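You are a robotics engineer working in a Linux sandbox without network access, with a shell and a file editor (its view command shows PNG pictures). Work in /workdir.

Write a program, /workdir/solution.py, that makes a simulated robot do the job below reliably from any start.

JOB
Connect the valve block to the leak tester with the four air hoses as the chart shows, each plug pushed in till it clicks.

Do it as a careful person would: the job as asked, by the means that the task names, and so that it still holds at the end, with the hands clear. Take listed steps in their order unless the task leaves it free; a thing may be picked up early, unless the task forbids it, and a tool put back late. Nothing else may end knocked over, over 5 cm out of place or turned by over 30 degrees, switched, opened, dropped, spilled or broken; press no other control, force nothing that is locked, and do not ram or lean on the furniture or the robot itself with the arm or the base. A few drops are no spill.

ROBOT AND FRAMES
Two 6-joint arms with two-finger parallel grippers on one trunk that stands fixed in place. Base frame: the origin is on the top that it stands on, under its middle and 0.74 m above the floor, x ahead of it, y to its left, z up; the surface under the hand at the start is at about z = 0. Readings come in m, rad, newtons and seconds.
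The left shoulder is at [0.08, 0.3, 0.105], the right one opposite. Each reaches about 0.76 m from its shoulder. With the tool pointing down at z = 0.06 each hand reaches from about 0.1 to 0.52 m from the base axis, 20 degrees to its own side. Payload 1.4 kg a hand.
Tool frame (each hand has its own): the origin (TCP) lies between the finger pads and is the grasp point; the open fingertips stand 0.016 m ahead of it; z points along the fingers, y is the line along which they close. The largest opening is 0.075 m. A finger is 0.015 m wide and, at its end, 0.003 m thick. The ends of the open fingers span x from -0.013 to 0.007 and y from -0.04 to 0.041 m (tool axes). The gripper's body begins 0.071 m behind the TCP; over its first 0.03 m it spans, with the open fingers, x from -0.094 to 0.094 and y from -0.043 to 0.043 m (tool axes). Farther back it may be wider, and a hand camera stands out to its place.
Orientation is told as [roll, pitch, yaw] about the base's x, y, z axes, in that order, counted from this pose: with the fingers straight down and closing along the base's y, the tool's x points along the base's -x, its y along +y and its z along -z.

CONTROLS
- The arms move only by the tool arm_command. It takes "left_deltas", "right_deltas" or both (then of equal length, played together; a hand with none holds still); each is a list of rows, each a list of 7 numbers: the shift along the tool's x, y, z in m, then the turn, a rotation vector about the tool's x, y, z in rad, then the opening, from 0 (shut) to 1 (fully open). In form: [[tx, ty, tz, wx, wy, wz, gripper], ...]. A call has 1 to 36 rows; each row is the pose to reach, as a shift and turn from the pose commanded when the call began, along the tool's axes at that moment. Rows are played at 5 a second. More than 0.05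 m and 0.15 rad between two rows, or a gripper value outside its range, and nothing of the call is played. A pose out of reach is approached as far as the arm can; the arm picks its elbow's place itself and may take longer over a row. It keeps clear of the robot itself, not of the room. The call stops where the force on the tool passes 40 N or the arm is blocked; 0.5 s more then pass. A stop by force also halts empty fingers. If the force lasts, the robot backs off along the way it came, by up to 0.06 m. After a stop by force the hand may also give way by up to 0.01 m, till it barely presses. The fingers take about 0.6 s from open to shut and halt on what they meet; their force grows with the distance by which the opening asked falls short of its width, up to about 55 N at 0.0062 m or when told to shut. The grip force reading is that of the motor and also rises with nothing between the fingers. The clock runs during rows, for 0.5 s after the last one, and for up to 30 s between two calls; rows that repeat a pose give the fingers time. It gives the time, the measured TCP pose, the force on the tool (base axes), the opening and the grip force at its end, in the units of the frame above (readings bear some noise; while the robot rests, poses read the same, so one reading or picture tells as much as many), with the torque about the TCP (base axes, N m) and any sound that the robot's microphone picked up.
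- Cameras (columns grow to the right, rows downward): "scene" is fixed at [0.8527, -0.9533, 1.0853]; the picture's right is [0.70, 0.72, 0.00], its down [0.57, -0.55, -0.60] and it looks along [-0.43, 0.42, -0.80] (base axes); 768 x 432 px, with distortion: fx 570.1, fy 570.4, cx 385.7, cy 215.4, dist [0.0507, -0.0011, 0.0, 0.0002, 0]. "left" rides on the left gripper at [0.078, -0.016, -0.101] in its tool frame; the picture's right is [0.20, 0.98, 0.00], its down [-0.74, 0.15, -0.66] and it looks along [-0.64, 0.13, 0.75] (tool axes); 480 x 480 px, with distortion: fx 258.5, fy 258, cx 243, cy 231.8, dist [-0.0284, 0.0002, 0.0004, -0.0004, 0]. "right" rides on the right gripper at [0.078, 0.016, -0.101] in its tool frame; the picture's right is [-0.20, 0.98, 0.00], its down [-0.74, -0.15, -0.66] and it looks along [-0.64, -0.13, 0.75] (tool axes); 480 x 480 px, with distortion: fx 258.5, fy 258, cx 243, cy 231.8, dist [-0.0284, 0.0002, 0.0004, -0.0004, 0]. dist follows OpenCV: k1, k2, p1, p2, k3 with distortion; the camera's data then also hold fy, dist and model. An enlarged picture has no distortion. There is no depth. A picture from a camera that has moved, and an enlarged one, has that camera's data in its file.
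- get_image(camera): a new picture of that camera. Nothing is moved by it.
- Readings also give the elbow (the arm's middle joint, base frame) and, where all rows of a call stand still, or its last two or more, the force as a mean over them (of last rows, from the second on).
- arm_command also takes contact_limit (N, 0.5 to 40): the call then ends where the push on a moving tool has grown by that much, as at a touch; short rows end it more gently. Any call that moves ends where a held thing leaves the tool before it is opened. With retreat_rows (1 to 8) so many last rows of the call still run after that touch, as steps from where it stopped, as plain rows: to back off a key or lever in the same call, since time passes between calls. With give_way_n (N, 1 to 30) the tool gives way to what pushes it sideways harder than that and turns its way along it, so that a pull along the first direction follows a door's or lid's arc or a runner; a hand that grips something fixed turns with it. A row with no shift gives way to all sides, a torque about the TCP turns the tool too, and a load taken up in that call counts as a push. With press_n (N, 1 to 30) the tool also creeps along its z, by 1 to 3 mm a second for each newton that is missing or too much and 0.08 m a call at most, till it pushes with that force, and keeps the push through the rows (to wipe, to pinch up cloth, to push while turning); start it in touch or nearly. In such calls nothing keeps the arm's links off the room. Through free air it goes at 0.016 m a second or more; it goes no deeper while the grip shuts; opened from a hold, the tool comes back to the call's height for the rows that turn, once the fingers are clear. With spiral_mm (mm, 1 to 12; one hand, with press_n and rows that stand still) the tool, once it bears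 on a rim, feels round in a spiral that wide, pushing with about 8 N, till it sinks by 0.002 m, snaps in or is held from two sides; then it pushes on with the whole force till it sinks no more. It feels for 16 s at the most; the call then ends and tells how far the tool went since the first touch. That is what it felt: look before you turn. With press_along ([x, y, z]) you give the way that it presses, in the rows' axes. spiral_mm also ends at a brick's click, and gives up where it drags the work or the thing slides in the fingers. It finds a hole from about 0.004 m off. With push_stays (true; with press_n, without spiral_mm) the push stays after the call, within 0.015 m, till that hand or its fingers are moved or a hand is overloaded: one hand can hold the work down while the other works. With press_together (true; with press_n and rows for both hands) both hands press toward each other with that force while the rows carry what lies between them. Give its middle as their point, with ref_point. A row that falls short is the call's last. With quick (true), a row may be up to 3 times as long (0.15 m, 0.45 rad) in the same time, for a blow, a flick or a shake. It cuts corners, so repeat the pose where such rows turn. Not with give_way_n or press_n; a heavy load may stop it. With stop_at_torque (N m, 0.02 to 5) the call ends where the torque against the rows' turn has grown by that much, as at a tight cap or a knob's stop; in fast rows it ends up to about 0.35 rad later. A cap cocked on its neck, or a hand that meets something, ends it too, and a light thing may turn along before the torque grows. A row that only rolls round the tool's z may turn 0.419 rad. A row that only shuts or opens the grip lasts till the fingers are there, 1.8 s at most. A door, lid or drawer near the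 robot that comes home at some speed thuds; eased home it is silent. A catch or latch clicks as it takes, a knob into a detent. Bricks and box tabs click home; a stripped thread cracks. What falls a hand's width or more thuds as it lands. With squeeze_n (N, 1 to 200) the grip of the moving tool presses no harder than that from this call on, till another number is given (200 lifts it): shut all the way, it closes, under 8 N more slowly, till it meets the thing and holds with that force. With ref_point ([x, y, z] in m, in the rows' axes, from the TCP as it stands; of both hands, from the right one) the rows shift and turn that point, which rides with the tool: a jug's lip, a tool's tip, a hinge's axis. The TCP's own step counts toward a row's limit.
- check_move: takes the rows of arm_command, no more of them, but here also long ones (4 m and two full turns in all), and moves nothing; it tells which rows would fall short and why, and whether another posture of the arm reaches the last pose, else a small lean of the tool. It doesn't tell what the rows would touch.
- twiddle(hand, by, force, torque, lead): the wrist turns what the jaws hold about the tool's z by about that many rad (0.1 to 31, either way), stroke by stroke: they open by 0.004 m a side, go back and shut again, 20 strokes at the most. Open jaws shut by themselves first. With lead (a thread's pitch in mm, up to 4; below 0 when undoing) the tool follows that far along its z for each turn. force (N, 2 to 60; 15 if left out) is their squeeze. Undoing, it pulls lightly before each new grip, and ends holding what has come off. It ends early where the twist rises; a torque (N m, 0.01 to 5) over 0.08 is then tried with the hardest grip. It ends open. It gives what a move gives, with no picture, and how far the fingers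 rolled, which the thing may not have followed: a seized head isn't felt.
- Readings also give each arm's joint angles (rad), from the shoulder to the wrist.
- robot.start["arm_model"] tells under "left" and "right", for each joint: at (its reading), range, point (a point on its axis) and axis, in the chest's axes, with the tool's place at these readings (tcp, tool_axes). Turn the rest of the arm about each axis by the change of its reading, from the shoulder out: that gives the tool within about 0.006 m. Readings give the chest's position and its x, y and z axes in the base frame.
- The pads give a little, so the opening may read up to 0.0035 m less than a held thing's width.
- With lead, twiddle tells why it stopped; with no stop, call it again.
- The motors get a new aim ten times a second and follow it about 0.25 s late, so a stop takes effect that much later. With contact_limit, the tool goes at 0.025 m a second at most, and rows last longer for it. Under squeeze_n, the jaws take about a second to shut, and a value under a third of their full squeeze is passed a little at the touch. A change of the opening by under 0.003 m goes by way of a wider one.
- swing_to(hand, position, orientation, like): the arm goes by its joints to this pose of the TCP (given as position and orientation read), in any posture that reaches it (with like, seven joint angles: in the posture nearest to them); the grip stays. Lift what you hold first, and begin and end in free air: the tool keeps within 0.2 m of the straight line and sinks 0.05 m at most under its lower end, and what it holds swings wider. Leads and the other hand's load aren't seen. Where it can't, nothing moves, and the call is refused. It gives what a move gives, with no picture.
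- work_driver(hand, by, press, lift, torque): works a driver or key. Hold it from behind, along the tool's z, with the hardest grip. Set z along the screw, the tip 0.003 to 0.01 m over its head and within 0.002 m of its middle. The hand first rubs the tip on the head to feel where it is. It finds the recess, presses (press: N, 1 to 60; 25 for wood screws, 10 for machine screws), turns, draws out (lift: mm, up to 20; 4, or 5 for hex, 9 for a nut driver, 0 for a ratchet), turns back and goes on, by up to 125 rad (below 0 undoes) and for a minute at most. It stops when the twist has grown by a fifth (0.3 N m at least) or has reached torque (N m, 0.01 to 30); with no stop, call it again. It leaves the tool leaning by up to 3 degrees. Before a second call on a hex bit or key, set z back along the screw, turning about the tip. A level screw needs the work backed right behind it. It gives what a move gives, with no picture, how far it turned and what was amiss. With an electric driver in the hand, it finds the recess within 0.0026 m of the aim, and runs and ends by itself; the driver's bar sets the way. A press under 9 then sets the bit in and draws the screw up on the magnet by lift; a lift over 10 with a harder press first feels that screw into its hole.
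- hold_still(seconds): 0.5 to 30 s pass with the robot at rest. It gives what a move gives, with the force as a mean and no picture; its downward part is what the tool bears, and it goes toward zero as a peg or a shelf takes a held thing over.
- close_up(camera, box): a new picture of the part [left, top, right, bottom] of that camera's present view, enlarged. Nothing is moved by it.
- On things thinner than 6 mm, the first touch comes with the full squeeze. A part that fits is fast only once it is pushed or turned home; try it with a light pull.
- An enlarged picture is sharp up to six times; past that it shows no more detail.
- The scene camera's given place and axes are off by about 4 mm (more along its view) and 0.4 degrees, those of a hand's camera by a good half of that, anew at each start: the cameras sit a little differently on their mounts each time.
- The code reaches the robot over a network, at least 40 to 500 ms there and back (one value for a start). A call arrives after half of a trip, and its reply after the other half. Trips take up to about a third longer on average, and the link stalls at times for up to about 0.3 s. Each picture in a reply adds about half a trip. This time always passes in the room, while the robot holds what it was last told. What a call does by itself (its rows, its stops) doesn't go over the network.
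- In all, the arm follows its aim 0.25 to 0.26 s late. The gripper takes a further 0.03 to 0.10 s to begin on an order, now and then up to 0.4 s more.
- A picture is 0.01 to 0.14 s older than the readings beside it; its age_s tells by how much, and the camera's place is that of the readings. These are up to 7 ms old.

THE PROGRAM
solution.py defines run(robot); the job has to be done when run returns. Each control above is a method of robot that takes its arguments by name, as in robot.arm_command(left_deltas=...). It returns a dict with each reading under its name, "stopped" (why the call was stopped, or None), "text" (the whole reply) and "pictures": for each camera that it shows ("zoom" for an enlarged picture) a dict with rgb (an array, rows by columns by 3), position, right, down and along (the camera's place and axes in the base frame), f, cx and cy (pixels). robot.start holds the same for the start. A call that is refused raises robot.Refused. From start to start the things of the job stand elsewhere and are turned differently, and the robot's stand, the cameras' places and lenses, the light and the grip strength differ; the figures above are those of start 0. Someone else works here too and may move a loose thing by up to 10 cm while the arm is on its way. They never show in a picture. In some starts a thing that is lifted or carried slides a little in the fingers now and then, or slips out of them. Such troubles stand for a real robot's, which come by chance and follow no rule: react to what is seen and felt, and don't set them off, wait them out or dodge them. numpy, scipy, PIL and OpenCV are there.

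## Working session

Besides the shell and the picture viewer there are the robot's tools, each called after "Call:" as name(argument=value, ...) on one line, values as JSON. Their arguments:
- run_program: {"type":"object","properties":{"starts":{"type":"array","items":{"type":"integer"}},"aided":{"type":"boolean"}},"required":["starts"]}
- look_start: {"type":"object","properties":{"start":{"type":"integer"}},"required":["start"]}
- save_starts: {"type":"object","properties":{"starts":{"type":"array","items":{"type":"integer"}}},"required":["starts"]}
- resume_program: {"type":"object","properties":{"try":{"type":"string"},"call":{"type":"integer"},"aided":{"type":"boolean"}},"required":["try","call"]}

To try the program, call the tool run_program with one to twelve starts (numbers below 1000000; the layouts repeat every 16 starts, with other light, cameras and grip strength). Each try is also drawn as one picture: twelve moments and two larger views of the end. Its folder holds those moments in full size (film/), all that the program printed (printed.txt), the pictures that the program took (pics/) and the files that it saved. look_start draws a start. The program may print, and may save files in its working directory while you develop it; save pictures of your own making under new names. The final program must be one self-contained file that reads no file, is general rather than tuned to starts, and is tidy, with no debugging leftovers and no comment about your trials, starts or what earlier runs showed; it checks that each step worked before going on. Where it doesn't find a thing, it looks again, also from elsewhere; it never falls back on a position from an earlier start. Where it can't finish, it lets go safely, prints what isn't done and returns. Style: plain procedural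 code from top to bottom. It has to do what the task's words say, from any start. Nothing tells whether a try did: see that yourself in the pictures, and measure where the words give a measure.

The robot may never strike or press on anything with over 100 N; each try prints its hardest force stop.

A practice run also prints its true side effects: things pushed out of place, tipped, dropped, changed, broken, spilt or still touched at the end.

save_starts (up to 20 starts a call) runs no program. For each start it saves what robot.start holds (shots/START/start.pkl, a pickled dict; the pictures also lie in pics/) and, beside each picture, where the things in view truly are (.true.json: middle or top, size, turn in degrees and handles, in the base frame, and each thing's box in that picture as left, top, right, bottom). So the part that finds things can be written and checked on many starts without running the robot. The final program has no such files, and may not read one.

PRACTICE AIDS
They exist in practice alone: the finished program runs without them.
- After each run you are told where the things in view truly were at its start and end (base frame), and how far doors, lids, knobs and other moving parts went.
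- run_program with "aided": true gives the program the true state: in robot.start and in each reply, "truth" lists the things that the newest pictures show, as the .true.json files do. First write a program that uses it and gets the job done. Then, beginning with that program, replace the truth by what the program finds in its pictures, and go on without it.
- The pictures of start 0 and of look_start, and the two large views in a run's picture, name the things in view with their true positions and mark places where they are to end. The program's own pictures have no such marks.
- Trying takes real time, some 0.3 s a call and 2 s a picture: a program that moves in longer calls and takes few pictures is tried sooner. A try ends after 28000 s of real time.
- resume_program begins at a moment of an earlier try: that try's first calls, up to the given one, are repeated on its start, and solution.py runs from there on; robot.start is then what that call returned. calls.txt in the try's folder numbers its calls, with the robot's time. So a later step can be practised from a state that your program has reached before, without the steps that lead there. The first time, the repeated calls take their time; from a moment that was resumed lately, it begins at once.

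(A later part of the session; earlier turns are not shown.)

```bash
cd /workdir/dev; cat p5_plan.py
```

```text
# ---------------------------------------------------------------- planning

PLUG_WIDTH = 0.015
HOSE_WIDTH = 0.0065
HOSE_LENGTH = 0.6
BENCH_EDGE = 0.315      # in front of the ports
HOSE_REACH = 0.5        # how far from its fastened end the free end of a hose is laid
FACE_AHEAD = 0.016      # of the TCP, for the front face of a well gripped plug
GRIP_PITCH = 0.06
RELEASE_OPENING = 0.024
STAND_OFF = 0.04        # of a plug's tip before its port
HOVER = 0.05
PUSH = 18.0
PLUG_BOXES = [((0.0, -0.0075, -0.0075), (0.045, 0.0075, 0.0075)), ((0.045, -0.005, -0.015), (0.085, 0.005, 0.003))]
CHART_BOX = ((-0.21, -0.171, 0.0), (0.21, 0.129, 0.02))
WAYS = {"plug in": 0, "move plug": 1.8, "move hose": 3.5, "haul": 0}      # to get on with a job, and their costs
MAP_CELL = 0.002
MAP_AREA = np.array([[-0.1, -0.56], [0.37, 0.56]])      # where hoses are looked for, in the frame of the row


def shortfall(value, wanted):
    """0 where the value is as large as wanted, rising to 1 as it falls to zero."""
    return np.maximum(1 - value / wanted, 0) ** 2


def from_row(bot, points):
    """How far the points lie in front of the ports, and how far to the left of the row's middle."""
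    local = (points - bot["row"][0]) @ bot["row"][1]
    return local[..., 0], local[..., 1]


def unit_pose(bot, name):
    return placed(bot["row"], SIDE * UNIT_PLACES[name]), bot["row"][1]


def port_pose(pose, index):
    return placed(pose, SIDE * PORT_PLACES[index]), pose[1]


def obstacles(bot):
    """Boxes round the chart, the units, and the plugs that are in with the first stretch of their hoses."""
    boxes = [(unit_pose(bot, name), *np.array(box)) for name in PORTS for box in UNIT_BOXES[name]] if bot["row"] else []
    boxes += [(port_pose(unit_pose(bot, name), index), *np.array(box))
              for name, index in bot["done"] for box in PLUG_BOXES]
    if bot["chart"]:
        boxes.append((bot["chart"], *np.array(CHART_BOX)))
    return boxes


def usual_tip(pitch):
    """Where the tip of a well gripped plug lies in the tool's frame."""
    return np.array([FACE_AHEAD, 0, 0.009]) + PLUG_TIP * np.array([np.cos(pitch), 0, np.sin(pitch)])


def plugging_pose(port, tip, pitch, roll, gap):
    """Tool pose that brings a plug's tip, given in the tool's frame, that far in front of a port."""
    R = port[1] @ tool_axes(np.pi, pitch, roll)
    return placed(port, AHEAD * gap) - R @ tip, R


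def plan_plugging(bot, hand, name, index, pitch):
    """Cost and roll about the port's axis of the best way to push in a plug gripped at that pitch, or None."""
    arm, port, rolls = bot["arm"][hand], port_pose(unit_pose(bot, name), index), np.radians(np.arange(-37.5, 31, 2.5))
    far, home = (inverse(arm, *plugging_pose(port, usual_tip(pitch), pitch, rolls, gap))
                 for gap in (STAND_OFF, -PLUG_TIP))
    room = np.minimum(slack(arm, far), slack(arm, home))
    headroom = slack(arm, lean(arm, home, port[0], port[1] @ AHEAD * -PUSH)) + 0.15
    clear = clearance(arm, np.array([far, home]), RELEASE_OPENING, obstacles(bot)).min(0) + 0.003
    cost = shortfall(room, 0.35) + shortfall(headroom, 0.3) + shortfall(clear, 0.012) + rolls ** 2
    cost[(room < 0.05) | (headroom < 0) | (clear < 0)] = np.inf
    return (cost.min(), rolls[cost.argmin()]) if np.isfinite(cost.min()) else None


def bench_pose(centre, R, opening):
    """Place of the TCP at which the fingers stand on the bench on both sides of centre."""
    ahead = FACE_AHEAD - PLUG_BODY / 2
    depth = (fingertip_drop(R, opening) - centre[..., 2] + ahead * R[..., 2, 0]) / -R[..., 2, 2]
    return centre - R[..., 0] * ahead - R[..., 2] * depth[..., None]


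def on_map(bot, layer, points):
    """Values of a layer of the bench's map at the points."""
    return sample(layer, (np.stack(from_row(bot, points), -1) - MAP_AREA[0]) / MAP_CELL)


def other_hoses(bot, colour):
    return np.max([layer for other, layer in bot["map"].items() if other != colour], axis=0)


def trace_hose(bot, colour, start):
    """Points along a hose, a centimetre apart, from near start to as far as the map shows it, also under others."""
    own = cv2.GaussianBlur(bot["map"][colour], (0, 0), 1)
    if own.max() < 0.3:
        return np.zeros((0, 3))
    passable = cv2.dilate(np.maximum(own, other_hoses(bot, colour)), np.ones((7, 7))) > 0.25
    passable |= bot["unseen"] & (cv2.dilate(own, np.ones((41, 41))) > 0.3)
    cells, shown = bot["cells"][passable], np.minimum(own[passable], 0.6)
    steps = KDTree(cells).sparse_distance_matrix(KDTree(cells), 2.3 * MAP_CELL, output_type="coo_matrix")
    steps.data /= 0.1 + shown[steps.row] * shown[steps.col] * 4
    first = np.argmin(np.linalg.norm(cells - start, axis=1) + (shown < 0.3))
    far, before = csgraph.dijkstra(steps.tocsr(), indices=first, return_predecessors=True)
    gain = np.zeros(len(cells))
    for k in np.argsort(far)[1:np.isfinite(far).sum()]:
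        gain[k] = gain[before[k]] + shown[k] - 0.2
    path = [gain.argmax()]
    while path[-1] != first:
        path.append(before[path[-1]])
    points = cells[path[::-1]]
    arcs = np.r_[0, np.cumsum(np.linalg.norm(np.diff(points, axis=0), axis=1))]
    return np.array([np.interp(np.arange(0, arcs[-1], 0.01), arcs, values) for values in points.T]).T


def fastened_at(bot, colour):
    """Where the hose leaves its plug that is in, or None."""
    return next((placed(port_pose(unit_pose(bot, name), index), AHEAD * 0.05)
                 for (name, index), fastened in bot["done"].items() if fastened == colour), None)


def spots_along(bot, colour, start):
    """Spots at which a hose can be gripped, as things that point to start and lie so far behind it."""
    points, spots = trace_hose(bot, colour, start), []
    for k in range(2, len(points) - 2, 2):
        if from_row(bot, points[k])[0] < BENCH_EDGE - 0.015 and on_map(bot, bot["map"][colour], points[k]) > 0.3:
            spots.append({"centre": points[k], "heading": heading_of(points[k - 2] - points[k + 2]), "colour": colour,
                          "width": HOSE_WIDTH, "behind": 0.01 * k + np.linalg.norm(points[0] - start)})
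    return spots


def spots_behind(bot, colour, plug):
    """Spots of a hose behind its plug. For a plug that was not seen (None), they are found from the other end."""
    ends = [end["centre"] for end in [plug] + bot["plugs"][colour] if end] + [fastened_at(bot, colour)]
    spots = [] if ends[0] is None else spots_along(bot, colour, ends[0])
    if not plug:
        spots = [dict(spot, heading=spot["heading"] + np.pi, behind=max(HOSE_LENGTH - spot["behind"], 0.04))
                 for spot in spots[::-1]]
    return [spot for spot in spots if 0.035 < spot["behind"] < 0.42]


def spots_at_edge(bot, colour, plug):
    """Spots of a hose just inside the bench's edge, if its end seems to hang over that.

    Such a hose arches, so it lies nearer to the camera than the map has it.
    """
    if plug and plug["score"] > 0.75 and from_row(bot, plug["centre"])[0] < BENCH_EDGE + 0.03:
        return []
    at_edge = (np.abs(from_row(bot, bot["cells"])[0] - (BENCH_EDGE - 0.014)) < 0.007) & (bot["map"][colour] > 0.4)
    if at_edge.sum() < 5:
        return []
    spots, eye = spots_along(bot, colour, bot["cells"][at_edge][at_edge.sum() // 2]), bot["mapped from"]
    outward = heading_of(bot["row"][1][:, 0])
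    return [dict(spot, centre=spot["centre"] + (eye - spot["centre"]) * min(0.4 * spot["behind"], 0.025) / eye[2],
                 heading=outward + 0.6 * wrap(spot["heading"] - outward),
                 hanging=HOSE_LENGTH - spots[-1]["behind"] + spot["behind"])
            for spot in spots if spot["behind"] < 0.15 and np.cos(spot["heading"] - outward) > -0.3]


def lying_on(bot, colour):
    """The colours of the hoses that lie across a loose one."""
    points = trace_hose(bot, colour, bot["plugs"][colour][0]["centre"]) if bot["plugs"][colour] else []
    if len(points) < 2:
        return []
    points = np.linspace(points[:-1], points[1:], 5, endpoint=False)
    gaps = on_map(bot, bot["map"][colour], points) < 0.15
    return [other for other in COLOURS if np.sum(gaps & (on_map(bot, bot["map"][other], points) > 0.5)) > 1]


def plan_grip(bot, hand, thing, way, flip):
    """The best way to take a thing (a plug, or a spot of a hose) off the bench, or None.

    flip is the heading of the hand's camera side, counted from that of the thing.
    """
    arm, is_plug = bot["arm"][hand], thing["width"] == PLUG_WIDTH
    if way == "plug in":
        choices = np.radians(np.arange(-25, 26, 5)), [GRIP_PITCH], np.radians(np.arange(-20, 21, 5))
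    else:
        rolls = np.arange(-20, 21, 5) if is_plug else np.arange(-10, 11, 5)
        choices = np.radians(np.arange(-40, 41, 10)), np.radians(np.arange(-35, 36, 5)), np.radians(rolls)
    askew, pitch, roll, play = combinations(*choices, [0.035, 0.05] if way == "haul" else [0.009, 0.016])
    R = tool_axes(thing["heading"] + flip + askew, pitch, roll)
    opening = thing["width"] / np.cos(askew) + 0.018 * np.abs(np.tan(askew)) + play
    position = bench_pose(thing["centre"], R, opening)
    q, above = inverse(arm, position, R), inverse(arm, position + UP * HOVER, R)
    room = np.minimum(slack(arm, q), slack(arm, above) + 0.1)
    cost = (askew / 0.45) ** 2 + (roll / 0.4) ** 2 + (pitch / 0.6) ** 2 + 2 * shortfall(room, 0.25) \
        + 0.4 * (play < play.max())
    best = [k for k in np.argsort(cost) if room[k] > 0.1][:600]
    if not best:
        return None
    boxes, clear = obstacles(bot), np.zeros(len(best))
    for size in np.unique(opening[best]):
        same = opening[best] == size
        clear[same] = clearance(arm, np.array([q[best][same], above[best][same]]), size, boxes).min(0)
    along, across = combinations(np.linspace(-0.008, 0.008, 5), np.linspace(-1, 1, 15))
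    towards = heading_of(R[best, :, 1])[:, None]
    spots = thing["centre"] + level(towards) * (across * (opening[best, None] / 2 + 0.004))[..., None] \
        + level(towards + np.pi / 2) * along[:, None]
    crowding = np.minimum(8 * on_map(bot, other_hoses(bot, thing["colour"]), spots).mean(1), 1)
    cost = np.where(clear > 0.005, cost[best] + 4 * shortfall(clear, 0.018) + 5 * crowding, np.inf)
    if not np.isfinite(cost.min()):
        return None
    k = best[cost.argmin()]
    return {"hand": hand, "thing": thing, "cost": cost.min(), "pose": (position[k], R[k]),
            "opening": opening[k], "flip": flip, "pitch": pitch[k]}


def strain(bot, job, centre, heading):
    """By how much the hose tends to turn the job's plug if that is laid so; nan where it cannot lie so."""
    own, anchor = plug_for(bot, job), fastened_at(bot, job[2])
    if anchor is None:
        ends = [plug["centre"] for plug in bot["plugs"][job[2]] if plug is not own]
        angle = wrap(heading_of(centre - ends[0]) - heading) if ends else 0 * heading
        return np.where(np.abs(angle) < 1.3, angle, np.nan)
    chord = (centre - anchor) * [1, 1, 0]
    length = np.linalg.norm(chord, axis=-1)
    angle = wrap(heading_of(chord) + np.sign(chord @ bot["row"][1][:, 1]) * (2.36 - 3.3 * length) - heading)
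    return np.where((length < HOSE_REACH) & (length > 0.28) & (np.abs(angle) < 1.3), angle, np.nan)


def handy_places(bot, job):
    """Centres and headings at which to lay a plug so that it can be taken for the job, and how awkward each is."""
    name, index, colour = job
    x, y, heading = combinations(np.arange(-0.04, 0.24, 0.02), np.arange(-0.36, 0.47, 0.015),
                                 np.radians(np.arange(0, 360, 20)))
    centre = placed(bot["row"], np.c_[x, y, 0 * x + PLUG_HEIGHT - PORT_HEIGHT])
    angle = strain(bot, job, centre, heading)
    x, y, heading, centre, angle = (values[np.isfinite(angle)] for values in (x, y, heading, centre, angle))
    cost, boxes = np.full(len(x), np.inf), obstacles(bot)
    for hand in HANDS:
        arm, plugging = bot["arm"][hand], plan_plugging(bot, hand, name, index, GRIP_PITCH)
        for roll, askew in itertools.product((0, -0.2, 0.2), (0, -0.25, 0.25)) if plugging else ():
            q = inverse(arm, centre + UP * 0.009, tool_axes(heading + 0.3 * angle + askew, GRIP_PITCH, roll))
            fits = slack(arm, q) > 0.1
            clear = clearance(arm, q[fits], RELEASE_OPENING, boxes)
            awkward = plugging[0] + (roll / 0.4) ** 2 + (askew / 0.3) ** 2 + 2 * shortfall(slack(arm, q[fits]), 0.35) \
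                + 3 * shortfall(clear, 0.025)
            cost[fits] = np.minimum(cost[fits], np.where(clear > 0, awkward, np.inf))
    scene, round_it = bot["robot"].start["pictures"]["scene"], centre + level(np.arange(4) * np.pi / 2)[:, None] * 0.025
    cost += 2 * np.mean(hidden(bot, scene, round_it) | ~in_view(scene, project(scene, round_it)), axis=0)
    free = cv2.distanceTransform((other_hoses(bot, colour) < 0.3).astype(np.uint8), cv2.DIST_L2, 3) * MAP_CELL
    axis = centre[:, None] + level(heading)[:, None] * np.linspace(-0.025, 0.025, 6)[:, None]
    from_ports = np.hypot(np.maximum(x, 0), np.maximum(np.abs(y) - 4 * PORT_STEP, 0))
    cost += 5 * shortfall(on_map(bot, free, axis).min(1), 0.035) + 0.15 * angle ** 2 + 3 * shortfall(from_ports, 0.12)
    cost += 15 * np.maximum(x - 0.12, 0)      # nearer the bench's edge
    cost += 3 * (y * np.sign(UNIT_PLACES[name]) < -PORT_STEP)      # before the other unit, or beyond it
    if bot["done"]:
        legs = [UNIT_PLACES[name] + PORT_PLACES[index] for name, index in bot["done"]]
        cost += 4 * shortfall(np.abs(y - np.clip(y, min(legs), max(legs))), 0.08)
    return [values[np.isfinite(cost)] for values in (centre, heading, cost)]


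def peril(ahead):
    """How near the bench's edge things lie, at the most: 0 well clear of it, 1 at about a hand's width."""
    return np.clip((np.max(ahead, initial=0) - 0.16) / 0.08, 0, 1.5)


def hose_peril(bot, colour):
    """The peril of a whole hose. It is greatest before the ports, where loops swing outward as they form."""
    ahead, aside = from_row(bot, bot["cells"][bot["map"][colour] > 0.5])
    return peril((ahead - 0.5 * np.maximum(np.abs(aside) - 0.22, 0))[ahead < BENCH_EDGE - 0.007])


def over(position, thing):
    """From where the hand comes down to lay a thing: the higher, the more hose trails from it."""
    return position + UP * (HOVER + 0.25 * thing["behind"])


def plan_laying(bot, grip, places):
    """Cost and tool poses of the best way to lay the gripped thing so that its plug lies at one of the places."""
    arm, thing = bot["arm"][grip["hand"]], grip["thing"]
    k, roll, tilt = combinations(np.argsort(places[2])[:2000 + int(15000 * thing["behind"])],
                                 np.radians([-36, -18, 0, 18, 36]), [-0.5, -0.25, 0, 0.25])
    centre, heading, cost = (values[k] for values in places)
    R = tool_axes(heading + grip["flip"], grip["pitch"] + tilt, roll)
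    spot = centre - level(heading) * thing["behind"]
    height = 0.004 + 0.02 * np.abs(tilt[:, None]) + 0.08 * thing["behind"]
    position = bench_pose(spot, R, thing["width"]) + UP * height
    q, above = inverse(arm, position, R), inverse(arm, over(position, thing), R)
    room, way = np.minimum(slack(arm, q), slack(arm, above) + 0.05), np.linalg.norm(spot - thing["centre"], axis=1)
    if thing["colour"] in bot["done"].values():
        chord = over(position, thing) - fastened_at(bot, thing["colour"])
        stretch = np.linalg.norm([chord * [1, 1, 0], chord], axis=-1) / (HOSE_LENGTH - thing["behind"])
        cost = cost + 100 * thing["behind"] ** 2 * np.maximum(0.75 - stretch[0], 0)      # a buckled hose springs back
        room[stretch[1] > 0.9] = 0
    twist = (q - inverse(arm, *grip["pose"])) @ [1, 0, 0, 0, 0, -1]
    cost = cost + shortfall(room, 0.2) + 0.8 * roll ** 2 + 2 * tilt ** 2 + 2 * way + 2 * shortfall(way, 0.04) \
        + 0.15 * twist ** 2 + (twist / 2) ** 6
    cost += 20 * np.maximum(-0.05 - from_row(bot, spot)[0], 0)      # the hose would be drawn across the units
    for end in (plug["centre"] for plug in bot["plugs"][thing["colour"]]):
        before, after = np.linalg.norm(end - thing["centre"]), np.linalg.norm(end - spot, axis=1)
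        if before > 0.3:      # the hose's far end may be shoved off the bench, or dragged before the ports
            (ahead, aside), dragged = from_row(bot, end), np.maximum(after - max(before, 0.58 - thing["behind"]), 0)
            cost += (8 + 25 * peril(ahead)) * np.maximum(before - after, 0)
            cost += 4 * np.clip(0.27 + dragged - abs(aside), 0, dragged)
    best = np.argsort(cost)
    best = best[room[best] > 0.05][:1500]
    if not len(best):
        return None
    clear = clearance(arm, np.array([q[best], above[best]]), RELEASE_OPENING, obstacles(bot)).min(0)
    cost = np.where(clear > 0.005, cost[best] + 2 * shortfall(clear, 0.015), np.inf)
    k = best[cost.argmin()]
    return (cost.min(), [(over(position[k], thing), R[k]), (position[k], R[k])]) if np.isfinite(cost.min()) else None


def plan_hauling(bot, grip, name):
    """Cost and tool poses for drawing a hanging end onto the bench: up, inward, then aside toward a unit."""
    arm, thing, side = bot["arm"][grip["hand"]], grip["thing"], np.sign(UNIT_PLACES[name])
    anchor = fastened_at(bot, thing["colour"])
    if anchor is None:      # a loose hose is lifted clear, turned along the row and drawn straight as it comes down
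        anchor, wanted = placed(bot["row"], [0.13, from_row(bot, thing["centre"])[1], 0]), 1.85 * side
        height = np.clip(thing["hanging"], 0.22, 0.33)
        shifts = height * np.array([[0, 0, 1], [0, 0.7 * side, 0.7], [0, side, 0]])
    else:
        leash, wanted = min(0.93 * np.linalg.norm(thing["centre"] - anchor), 0.25), 0
        shifts = leash * np.array([unit([0.15, 0, 1]), unit([0.3, 0.9 * side, 0.3]), unit([0.3, side, 0.15])])
    swing, pitch, roll = combinations(*[np.radians(np.arange(-60, 61, 15))] * 3)
    R = tool_axes(heading_of(grip["pose"][1][:, 0]) + wanted + swing, pitch, roll)
    total, poses = 0, []
    for position in placed((anchor, bot["row"][1]), shifts):
        q = inverse(arm, position, R)
        room, clear = slack(arm, q), clearance(arm, q, RELEASE_OPENING, obstacles(bot))
        cost = swing ** 2 + (pitch - grip["pitch"]) ** 2 + roll ** 2 + shortfall(room, 0.3) + shortfall(clear, 0.03)
        cost[(room < 0.05) | (clear < 0.008)] = np.inf
        total, poses = total + cost.min(), poses + [(position, R[cost.argmin()])]
    return (total, poses) if np.isfinite(total) else None


def plug_for(bot, job):
    """The loose plug that is to go into the job's port, or None where it was not seen."""
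    name, _, colour = job
    plugs = bot["plugs"][colour]
    if colour in bot["done"].values():
        return plugs[0] if plugs else None
    towards = [np.sign(UNIT_PLACES[name]) * from_row(bot, plug["centre"])[1] for plug in plugs]
    return plugs[np.argmax(towards)] if len(plugs) > 1 or sum(towards) > 0 else None


def postponement(bot, job, way, jobs):
    """The cost of taking this step before others.

    An end that was laid ready is plugged in next. A hose that is begun comes before a new one. Of new ones, the
    uppermost is first; then one near the bench's edge; then the one that the others least have to wind round.
    Of its two ends, that near the edge or before the ports is first.
    """
    colour, own, ends = job[2], plug_for(bot, job), bot["plugs"][job[2]]
    cost = (20 * max(0.7 - own["score"], 0) if own else 2) + 1.2 * bot["tries"].count((job, way))
    if bot["moved"]:
        cost += 3 * (job != bot["moved"]) + 3 * (colour != bot["moved"][2])
    if colour in bot["done"].values() or not ends:
        return cost
    ports = {name: index for name, index, other in jobs if other == colour}
    for name, index, other in (job for job in jobs if job[2] != colour):
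        cost += 12 * (other in bot["done"].values()) + 1.2 * ((index - ports[name]) * UNIT_PLACES[name] < 0)
        cost += 8 * (other in bot["across"][colour] and colour not in bot["across"][other])
    cost += min(8 * (max(bot["peril"][other] for _, _, other in jobs) ** 2 - bot["peril"][colour] ** 2), 10)
    for end in (plug for plug in ends if own and plug is not own):
        ahead, aside = from_row(bot, np.array([own["centre"], end["centre"]]))
        cost += 6 * max(peril(ahead[1]) ** 2 - peril(ahead[0]) ** 2 * (way != "plug in"), 0)
        cost += 30 * max(min(abs(aside[0]), 0.28) - abs(aside[1]), 0)
    return cost


def things_to_grip(bot, job, way):
    plug = plug_for(bot, job)
    if way == "haul":
        return spots_at_edge(bot, job[2], plug)
    if way == "move hose":
        return spots_behind(bot, job[2], plug)
    return [plug] if plug and from_row(bot, plug["centre"])[0] < BENCH_EDGE - 0.01 else []


def plan_step(bot, jobs, steps):
    """The best of the steps, each a job and one of WAYS, with the grip and what follows it; or None."""
    best, places = (np.inf, None), {}
    for base, job, way in sorted((WAYS[way] + postponement(bot, job, way, jobs), job, way) for job, way in steps):
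        if base > best[0]:
            break
        flips = [0] if way == "plug in" else [0, np.pi]
        for thing, hand, flip in itertools.product(things_to_grip(bot, job, way), HANDS, flips):
            cost = base + 8 * thing["behind"] + 0.5 * bot["failed"].count((job, hand))
            grip = cost < best[0] and plan_grip(bot, hand, thing, way, flip)
            if not grip or cost + grip["cost"] >= best[0]:
                continue
            if way == "plug in":
                then = plan_plugging(bot, hand, *job[:2], GRIP_PITCH)
            elif way == "haul":
                then = plan_hauling(bot, grip, job[0])
            else:
                places[job] = places.get(job) or handy_places(bot, job)
                then = plan_laying(bot, grip, places[job])
            if then and cost + grip["cost"] + then[0] / 2 < best[0]:
                best = (cost + grip["cost"] + then[0] / 2, (job, way, grip, then[1]))
    return best[1]
```

```bash
cd /workdir/dev; grep -n "calib" ../runs/040_start179/log.txt | cut -c1-250; grep "^  sight " ../runs/040_start179/log.txt | cut -c1-120; grep "touch_bench" ../runs/040_start179/log.txt | cut -c1-120; cat dbg.py
```

```text
21:calibrate left [4.0, 5.0, 9.0, 34.0, 10.0, -44.0]
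28:calibrate right [-16.0, -19.0, 17.0, 36.0, 37.0, 45.0]
  sight green [496.0, -485.3] 274 deg 0.96 b0.00 ('true', 'g', [504.0, -477.0, 8.0], 90)
  sight green [492.5, -485.7] 274 deg 0.94 b0.00 ('true', 'g', [504.0, -477.0, 8.0], 90)
  sight green [492.7, -483.5] 272 deg 0.94 b0.00 ('true', 'g', [504.0, -477.0, 8.0], 90)
  sight green [457.2, 142.2] 109 deg 0.93 b0.00 ('true', 'g', [467.0, 143.0, 8.0], 90)
  sight green [457.2, 145.8] 109 deg 0.91 b0.00 ('true', 'g', [467.0, 143.0, 8.0], 90)
  sight green [271.1, 45.4] 131 deg 0.94 b0.00 ('true', 'g', [272.0, 54.0, 8.0], 88)
  sight green [271.9, 43.5] 131 deg 0.94 b0.00 ('true', 'g', [272.0, 54.0, 8.0], 88)
  sight red [420.0, -567.8] 266 deg 0.95 b0.00 ('true', 'r', [431.0, -561.0, 8.0], 90)
  sight red [415.2, -568.8] 264 deg 0.93 b0.00 ('true', 'r', [431.0, -561.0, 8.0], 90)
  sight red [416.4, -566.8] 264 deg 0.93 b0.00 ('true', 'r', [431.0, -561.0, 8.0], 90)
  sight yellow [365.5, -39.5] 115 deg 0.92 b0.00 ('true', 'y', [372.0, -34.0, 8.0], 90)
  sight yellow [363.5, -34.1] 115 deg 0.92 b0.00 ('true', 'y', [372.0, -34.0, 8.0], 90)
  sight yellow [363.8, -34.7] 115 deg 0.91 b0.00 ('true', 'y', [372.0, -34.0, 8.0], 90)
  sight yellow [361.1, 26.5] 101 deg 0.95 b0.00 ('true', 'y', [373.0, 27.0, 8.0], 90)
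  sight yellow [364.6, 27.1] 101 deg 0.93 b0.00 ('true', 'y', [373.0, 27.0, 8.0], 90)
  sight red [414.0, 62.6] 105 deg 0.92 b0.00 ('true', 'r', [426.0, 63.0, 8.0], 90)
  sight red [416.3, 63.6] 107 deg 0.91 b0.00 ('true', 'r', [426.0, 63.0, 8.0], 90)
  sight red [290.6, 23.2] 129 deg 0.95 b0.00 ('true', 'r', [292.0, 31.0, 8.0], 88)
  sight red [292.3, 19.6] 129 deg 0.94 b0.00 ('true', 'r', [292.0, 31.0, 8.0], 88)
  sight yellow [489.4, -628.2] 289 deg 0.87 b0.00 ('true', 'y', [505.0, -608.0, 8.0], 90)
  sight yellow [485.3, -625.0] 289 deg 0.86 b0.00 ('true', 'y', [505.0, -608.0, 8.0], 90)
  sight yellow [491.1, -628.9] 290 deg 0.82 b0.00 ('true', 'y', [505.0, -608.0, 8.0], 90)
  sight yellow [421.9, -569.5] 264 deg 0.93 b0.00 ('true', 'y', [434.0, -564.0, 10.0], 81)
  sight yellow [419.3, -569.7] 261 deg 0.95 b0.00 ('true', 'y', [434.0, -564.0, 10.0], 81)
  sight yellow [419.4, -568.5] 261 deg 0.93 b0.00 ('true', 'y', [434.0, -564.0, 10.0], 81)
  sight blue [321.4, 122.2] 90 deg 0.94 b0.00 ('true', 'b', [332.0, 123.0, 8.0], 90)
  sight blue [321.2, 125.1] 92 deg 0.93 b0.00 ('true', 'b', [332.0, 123.0, 8.0], 90)
  sight blue [320.5, 125.3] 92 deg 0.93 b0.00 ('true', 'b', [332.0, 123.0, 8.0], 90)
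  sight blue [322.5, -502.3] 274 deg 0.93 b0.00 ('true', 'b', [341.0, -499.0, 8.0], 90)
  sight blue [321.8, -502.2] 274 deg 0.92 b0.00 ('true', 'b', [341.0, -499.0, 8.0], 90)
  sight blue [310.5, -501.4] 270 deg 0.96 b0.00 ('true', 'b', [328.0, -499.0, 8.0], 90)
  touch_bench True dz [2.4, 0.5, 4.5]
  touch_bench True dz [0.9, -0.4, -2.1]
  touch_bench True dz [-2.0, 0.2, 5.1]
  touch_bench True dz [0.1, 0.3, 0.6]
  touch_bench True dz [-0.9, -0.1, 4.5]
  touch_bench True dz [-0.3, 0.7, -0.9]
  touch_bench True dz [0.7, -0.6, -3.0]
  touch_bench True dz [1.0, -1.7, -3.0]
  touch_bench True dz [-2.2, 0.7, 5.0]
  touch_bench True dz [-1.2, -0.1, 0.2]
  touch_bench True dz [0.8, -0.3, 6.8]
  touch_bench True dz [0.6, -1.6, 0.2]
  touch_bench True dz [-1.9, 2.3, 4.8]
  touch_bench True dz [-3.1, 2.6, -0.2]
  touch_bench True dz [2.8, -1.6, -2.8]
  touch_bench True dz [1.9, -4.1, -3.0]
  touch_bench True dz [-0.3, -0.1, 7.6]
  touch_bench True dz [-1.6, 0.7, 2.4]


import builtins, pickle, time, traceback
LOG=open('log.txt','w'); T0=time.time()
def log(*a): builtins.print(*a,file=LOG,flush=True)
def mm(v): return (np.asarray(v)*1000).round(1).tolist()
def deg(R): return np.degrees(turn_of(R)).round(1).tolist()
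NSNAP=[0]; TRUTH={}; NCALL=[0]; STEPS=[0]; MAXSTEPS=99
_call=call; LAST={}; _look=look
def look(bot,camera,box=None):
    p=_look(bot,camera,box); NSNAP[0]+=1; name='%03d_%s%s'%(NSNAP[0],camera[0],'' if box is None else 'z'); q=dict(p); q.pop('rgb')
    pickle.dump(dict(pic=q,read={k:v for k,v in bot['reading'].items() if k not in('pictures','arm_model','truth')},truth=LAST['r'].get('truth'),mount=bot['mount'],shift=np.zeros(3),row=bot['row'],chart=bot['chart'],done=dict(bot['done']),at={h:bot['arm'][h]['at'] for h in HANDS}),open(name+'.pkl','wb'))
    cv2.imwrite(name+'.png',p['rgb'][:,:,::-1]); log('    #%d pic'%NCALL[0],name,'')
    if any('snap' not in e and 'heard' in e for e in LAST['extra']): log('!! ',LAST['extra'])
    return p
def call(bot,control,**a):
    t=time.time(); r=_call(bot,control,**a); NCALL[0]+=1
    if r.get('truth'): TRUTH['now']=r['truth']
    extra=[l[:230] for l in r['text'].split('\n') if not l.startswith(('left_','right_','chest','clock','right joints','left joints','stops so far'))]
    if control in('get_image','close_up'): LAST.update(r=r,extra=extra)
    else:
        h=a.get('hand') or ('left' if 'left_deltas' in a else 'right')
        log('    #%d t=%.1f (%.0fs) %s %s n=%d'%(NCALL[0],r['clock'],time.time()-t,control[:5],h[0],len(a.get(h+'_deltas',[]))),mm(bot['pose'][h][0]),'F',r[h+'_force'],'op',r[h+'_opening'],extra or '')
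        if any('snap' not in e and not e.startswith('hardest press') for e in extra): log('!! ',extra)
    return r
_nudge=nudge
def nudge(bot,hand,position,R,*a,**k):
    q0=bot['q'][hand]; ok=_nudge(bot,hand,position,R,*a,**k); p,A=bot['pose'][hand]; q=inverse(bot['arm'][hand],p,A)
    log('      nudge miss',mm(p-position),deg(A@R.T),'dq',((q-q0)*1000).round().astype(int).tolist(),'trail',((bot['aim'][hand]-q)*1000).round().astype(int).tolist(),'q',q.round(2).tolist())
    return ok
def true_near(p):
    T=[t for t in TRUTH.get('now',[]) if t['name'].endswith('hose plug')]
    t=min(T,key=lambda t:np.linalg.norm(np.array(t['centre'])-p),default=None)
    return ('true',t['name'][0],mm(t['centre']),t['tilt']) if t else ''
def watch(name,show,indent='  '):
    f=globals()[name]
    def g(*a,**k):
        r=f(*a,**k)
        try: log(indent+name,*show(r,*a))
        except Exception: log(indent+name,'?',traceback.format_exc()[-200:])
        return r
    globals()[name]=g
def thing_s(t): return t and '%s %s %d deg %.2f b%.2f'%(t['colour'],mm(t['centre'][:2]),np.degrees(t['heading']),t.get('score',0),t['behind'])
def pose_s(R): return 'R(h,p,r)=%s'%np.degrees(Rotation.from_matrix(R@TOOL_DOWN).as_euler('ZXY'))[[0,2,1]].__add__([180,0,0]).round().tolist()
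watch('locate_units',lambda r,bot:[r,bot['row'] and mm(bot['row'][0]),bot['row'] and deg(bot['row'][1]),mm(bot['scene shift'])],'')
watch('calibrate',lambda r,bot,h:[h,((UPRIGHT-bot['arm'][h]['at'])*1000).round().tolist()],'')
watch('learn_wiring',lambda r,bot:[r,bot['chart'] and mm(bot['chart'][0])],'')
watch('survey',lambda r,bot,c:[c]+['%s(%d,%d,%d,%.2f)'%(k[0],*(1000*p['centre'][:2]),np.degrees(p['heading']),p['score']) for k,v in bot['plugs'].items() for p in v]+['%s<%s'%(k[0],''.join(c[0] for c in v)) for k,v in bot['across'].items() if v],'')
_plan=plan_step
def plan_step(*a):
    r=_plan(*a)
    if r: log('plan_step',*PS(r))
    return r
PS=(lambda r,*a:[r and (r[:2],r[2]['hand'],'cost %.2f op %.3f'%(r[2]['cost'],r[2]['opening']),thing_s(r[2]['thing']),pose_s(r[2]['pose'][1]),'-> roll %d'%np.degrees(r[3]) if r[1]=='plug in' else '-> %s %s'%(mm(r[3][-1][0]),pose_s(r[3][-1][1])))])
watch('sight',lambda r,bot,h,t,rad:[thing_s(r),true_near(t['centre'])])
watch('grip_on_bench',lambda r,bot,h,p,*a:[r,bot['reading'][h+'_opening'],'dz',mm(bot['pose'][h][0]-p),'F',bot['reading'][h+'_force']])
watch('touch_bench',lambda r,bot,h,p,*a:[r,'dz',mm(bot['pose'][h][0]-p)])
watch('find_held_plug',lambda r,*a:[mm(r[0][0]),deg(r[0][1]),'share %.2f'%r[1]],'    ')
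watch('gripped_plug',lambda r,*a:[r and 'tip %s pitch %.1f ahead %.1f'%(mm(r[0]),np.degrees(r[1]),r[2]*1000)])
watch('sight_port',lambda r,bot,t:[r,mm(tip_place(bot,t)),'unit',mm(t['unit'][0]),deg(t['unit'][1]),'roll %d'%np.degrees(t['roll']),true_near(bot['pose'][t['hand']][0])])
watch('find_label',lambda r,*a:['%.2f n%d'%(max(SH),len(SH)),SH.clear() or ''],'    ')
SH=[]
_fl=fit_label
def fit_label(*a):
    r=_fl(*a)
    if len(a)>3: SH.append(r[1])
    return r
watch('bear',lambda r,bot,t,p,f:[f,mm(r),bot['reading'][t['hand']+'_force'],'clicks',bot['clicks']])
for n in('take','line_up','push_home','plug_in','put_back','lay_down'): watch(n,lambda r,*a:[r],' ')
watch('check_ports',lambda r,bot:[len(bot['done']),bot['slid']],'')
watch('press_again',lambda r,bot,*a:[a],'')
watch('travel',lambda r,*a:[r],'    ')
watch('do_step',lambda r,bot,*a:[not bot['failed'],'t=%.0f real=%.0f call=%d'%(bot['reading']['clock'],time.time()-T0,NCALL[0])],'')
BOT=[]; _mb=make_bot
def make_bot(r):
    BOT.append(_mb(r)); return BOT[0]
_next=next_step
def next_step(*a):
    STEPS[0]+=1
    return _next(*a) if STEPS[0]<=MAXSTEPS else None
_run=run
def run(robot):
    try:
        _run(robot); survey(BOT[0],'scene'); log('final')
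    except Exception: log(traceback.format_exc()); builtins.print('crashed')
```

```bash
cd /workdir/dev; cat mont.py; python3 - <<'P'
from PIL import Image
import os
os.makedirs('/workdir/view',exist_ok=True)
fs=['040_start173/192_l','040_start173/193_l','040_start179/188_r','040_start179/189_r']
ims=[Image.open(f'/workdir/runs/{f}.png').convert('RGB') for f in fs]
W=Image.new('RGB',(960,960))
for k,im in enumerate(ims): W.paste(im,((k%2)*480,(k//2)*480))
W.save('/workdir/view/a.png')
P
```

```text
import sys,cv2,numpy as np
def mont(ims,out,cols=2,w=None):
    ims=[cv2.imread(i) if isinstance(i,str) else i for i in ims]
    if w: ims=[cv2.resize(i,(w,int(round(i.shape[0]*w/i.shape[1]))),interpolation=cv2.INTER_AREA if i.shape[1]>w else cv2.INTER_CUBIC) for i in ims]
    H=max(i.shape[0] for i in ims);W=max(i.shape[1] for i in ims)
    rows=(len(ims)+cols-1)//cols
    M=np.zeros((rows*H,cols*W,3),np.uint8)
    for k,i in enumerate(ims):
        if i.ndim==2:i=cv2.cvtColor(i,cv2.COLOR_GRAY2BGR)
        M[k//cols*H:k//cols*H+i.shape[0],k%cols*W:k%cols*W+i.shape[1]]=i
    cv2.imwrite(out,M)
if __name__=='__main__':
    mont(sys.argv[4:],sys.argv[1],int(sys.argv[2]),int(sys.argv[3]) or None)
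```

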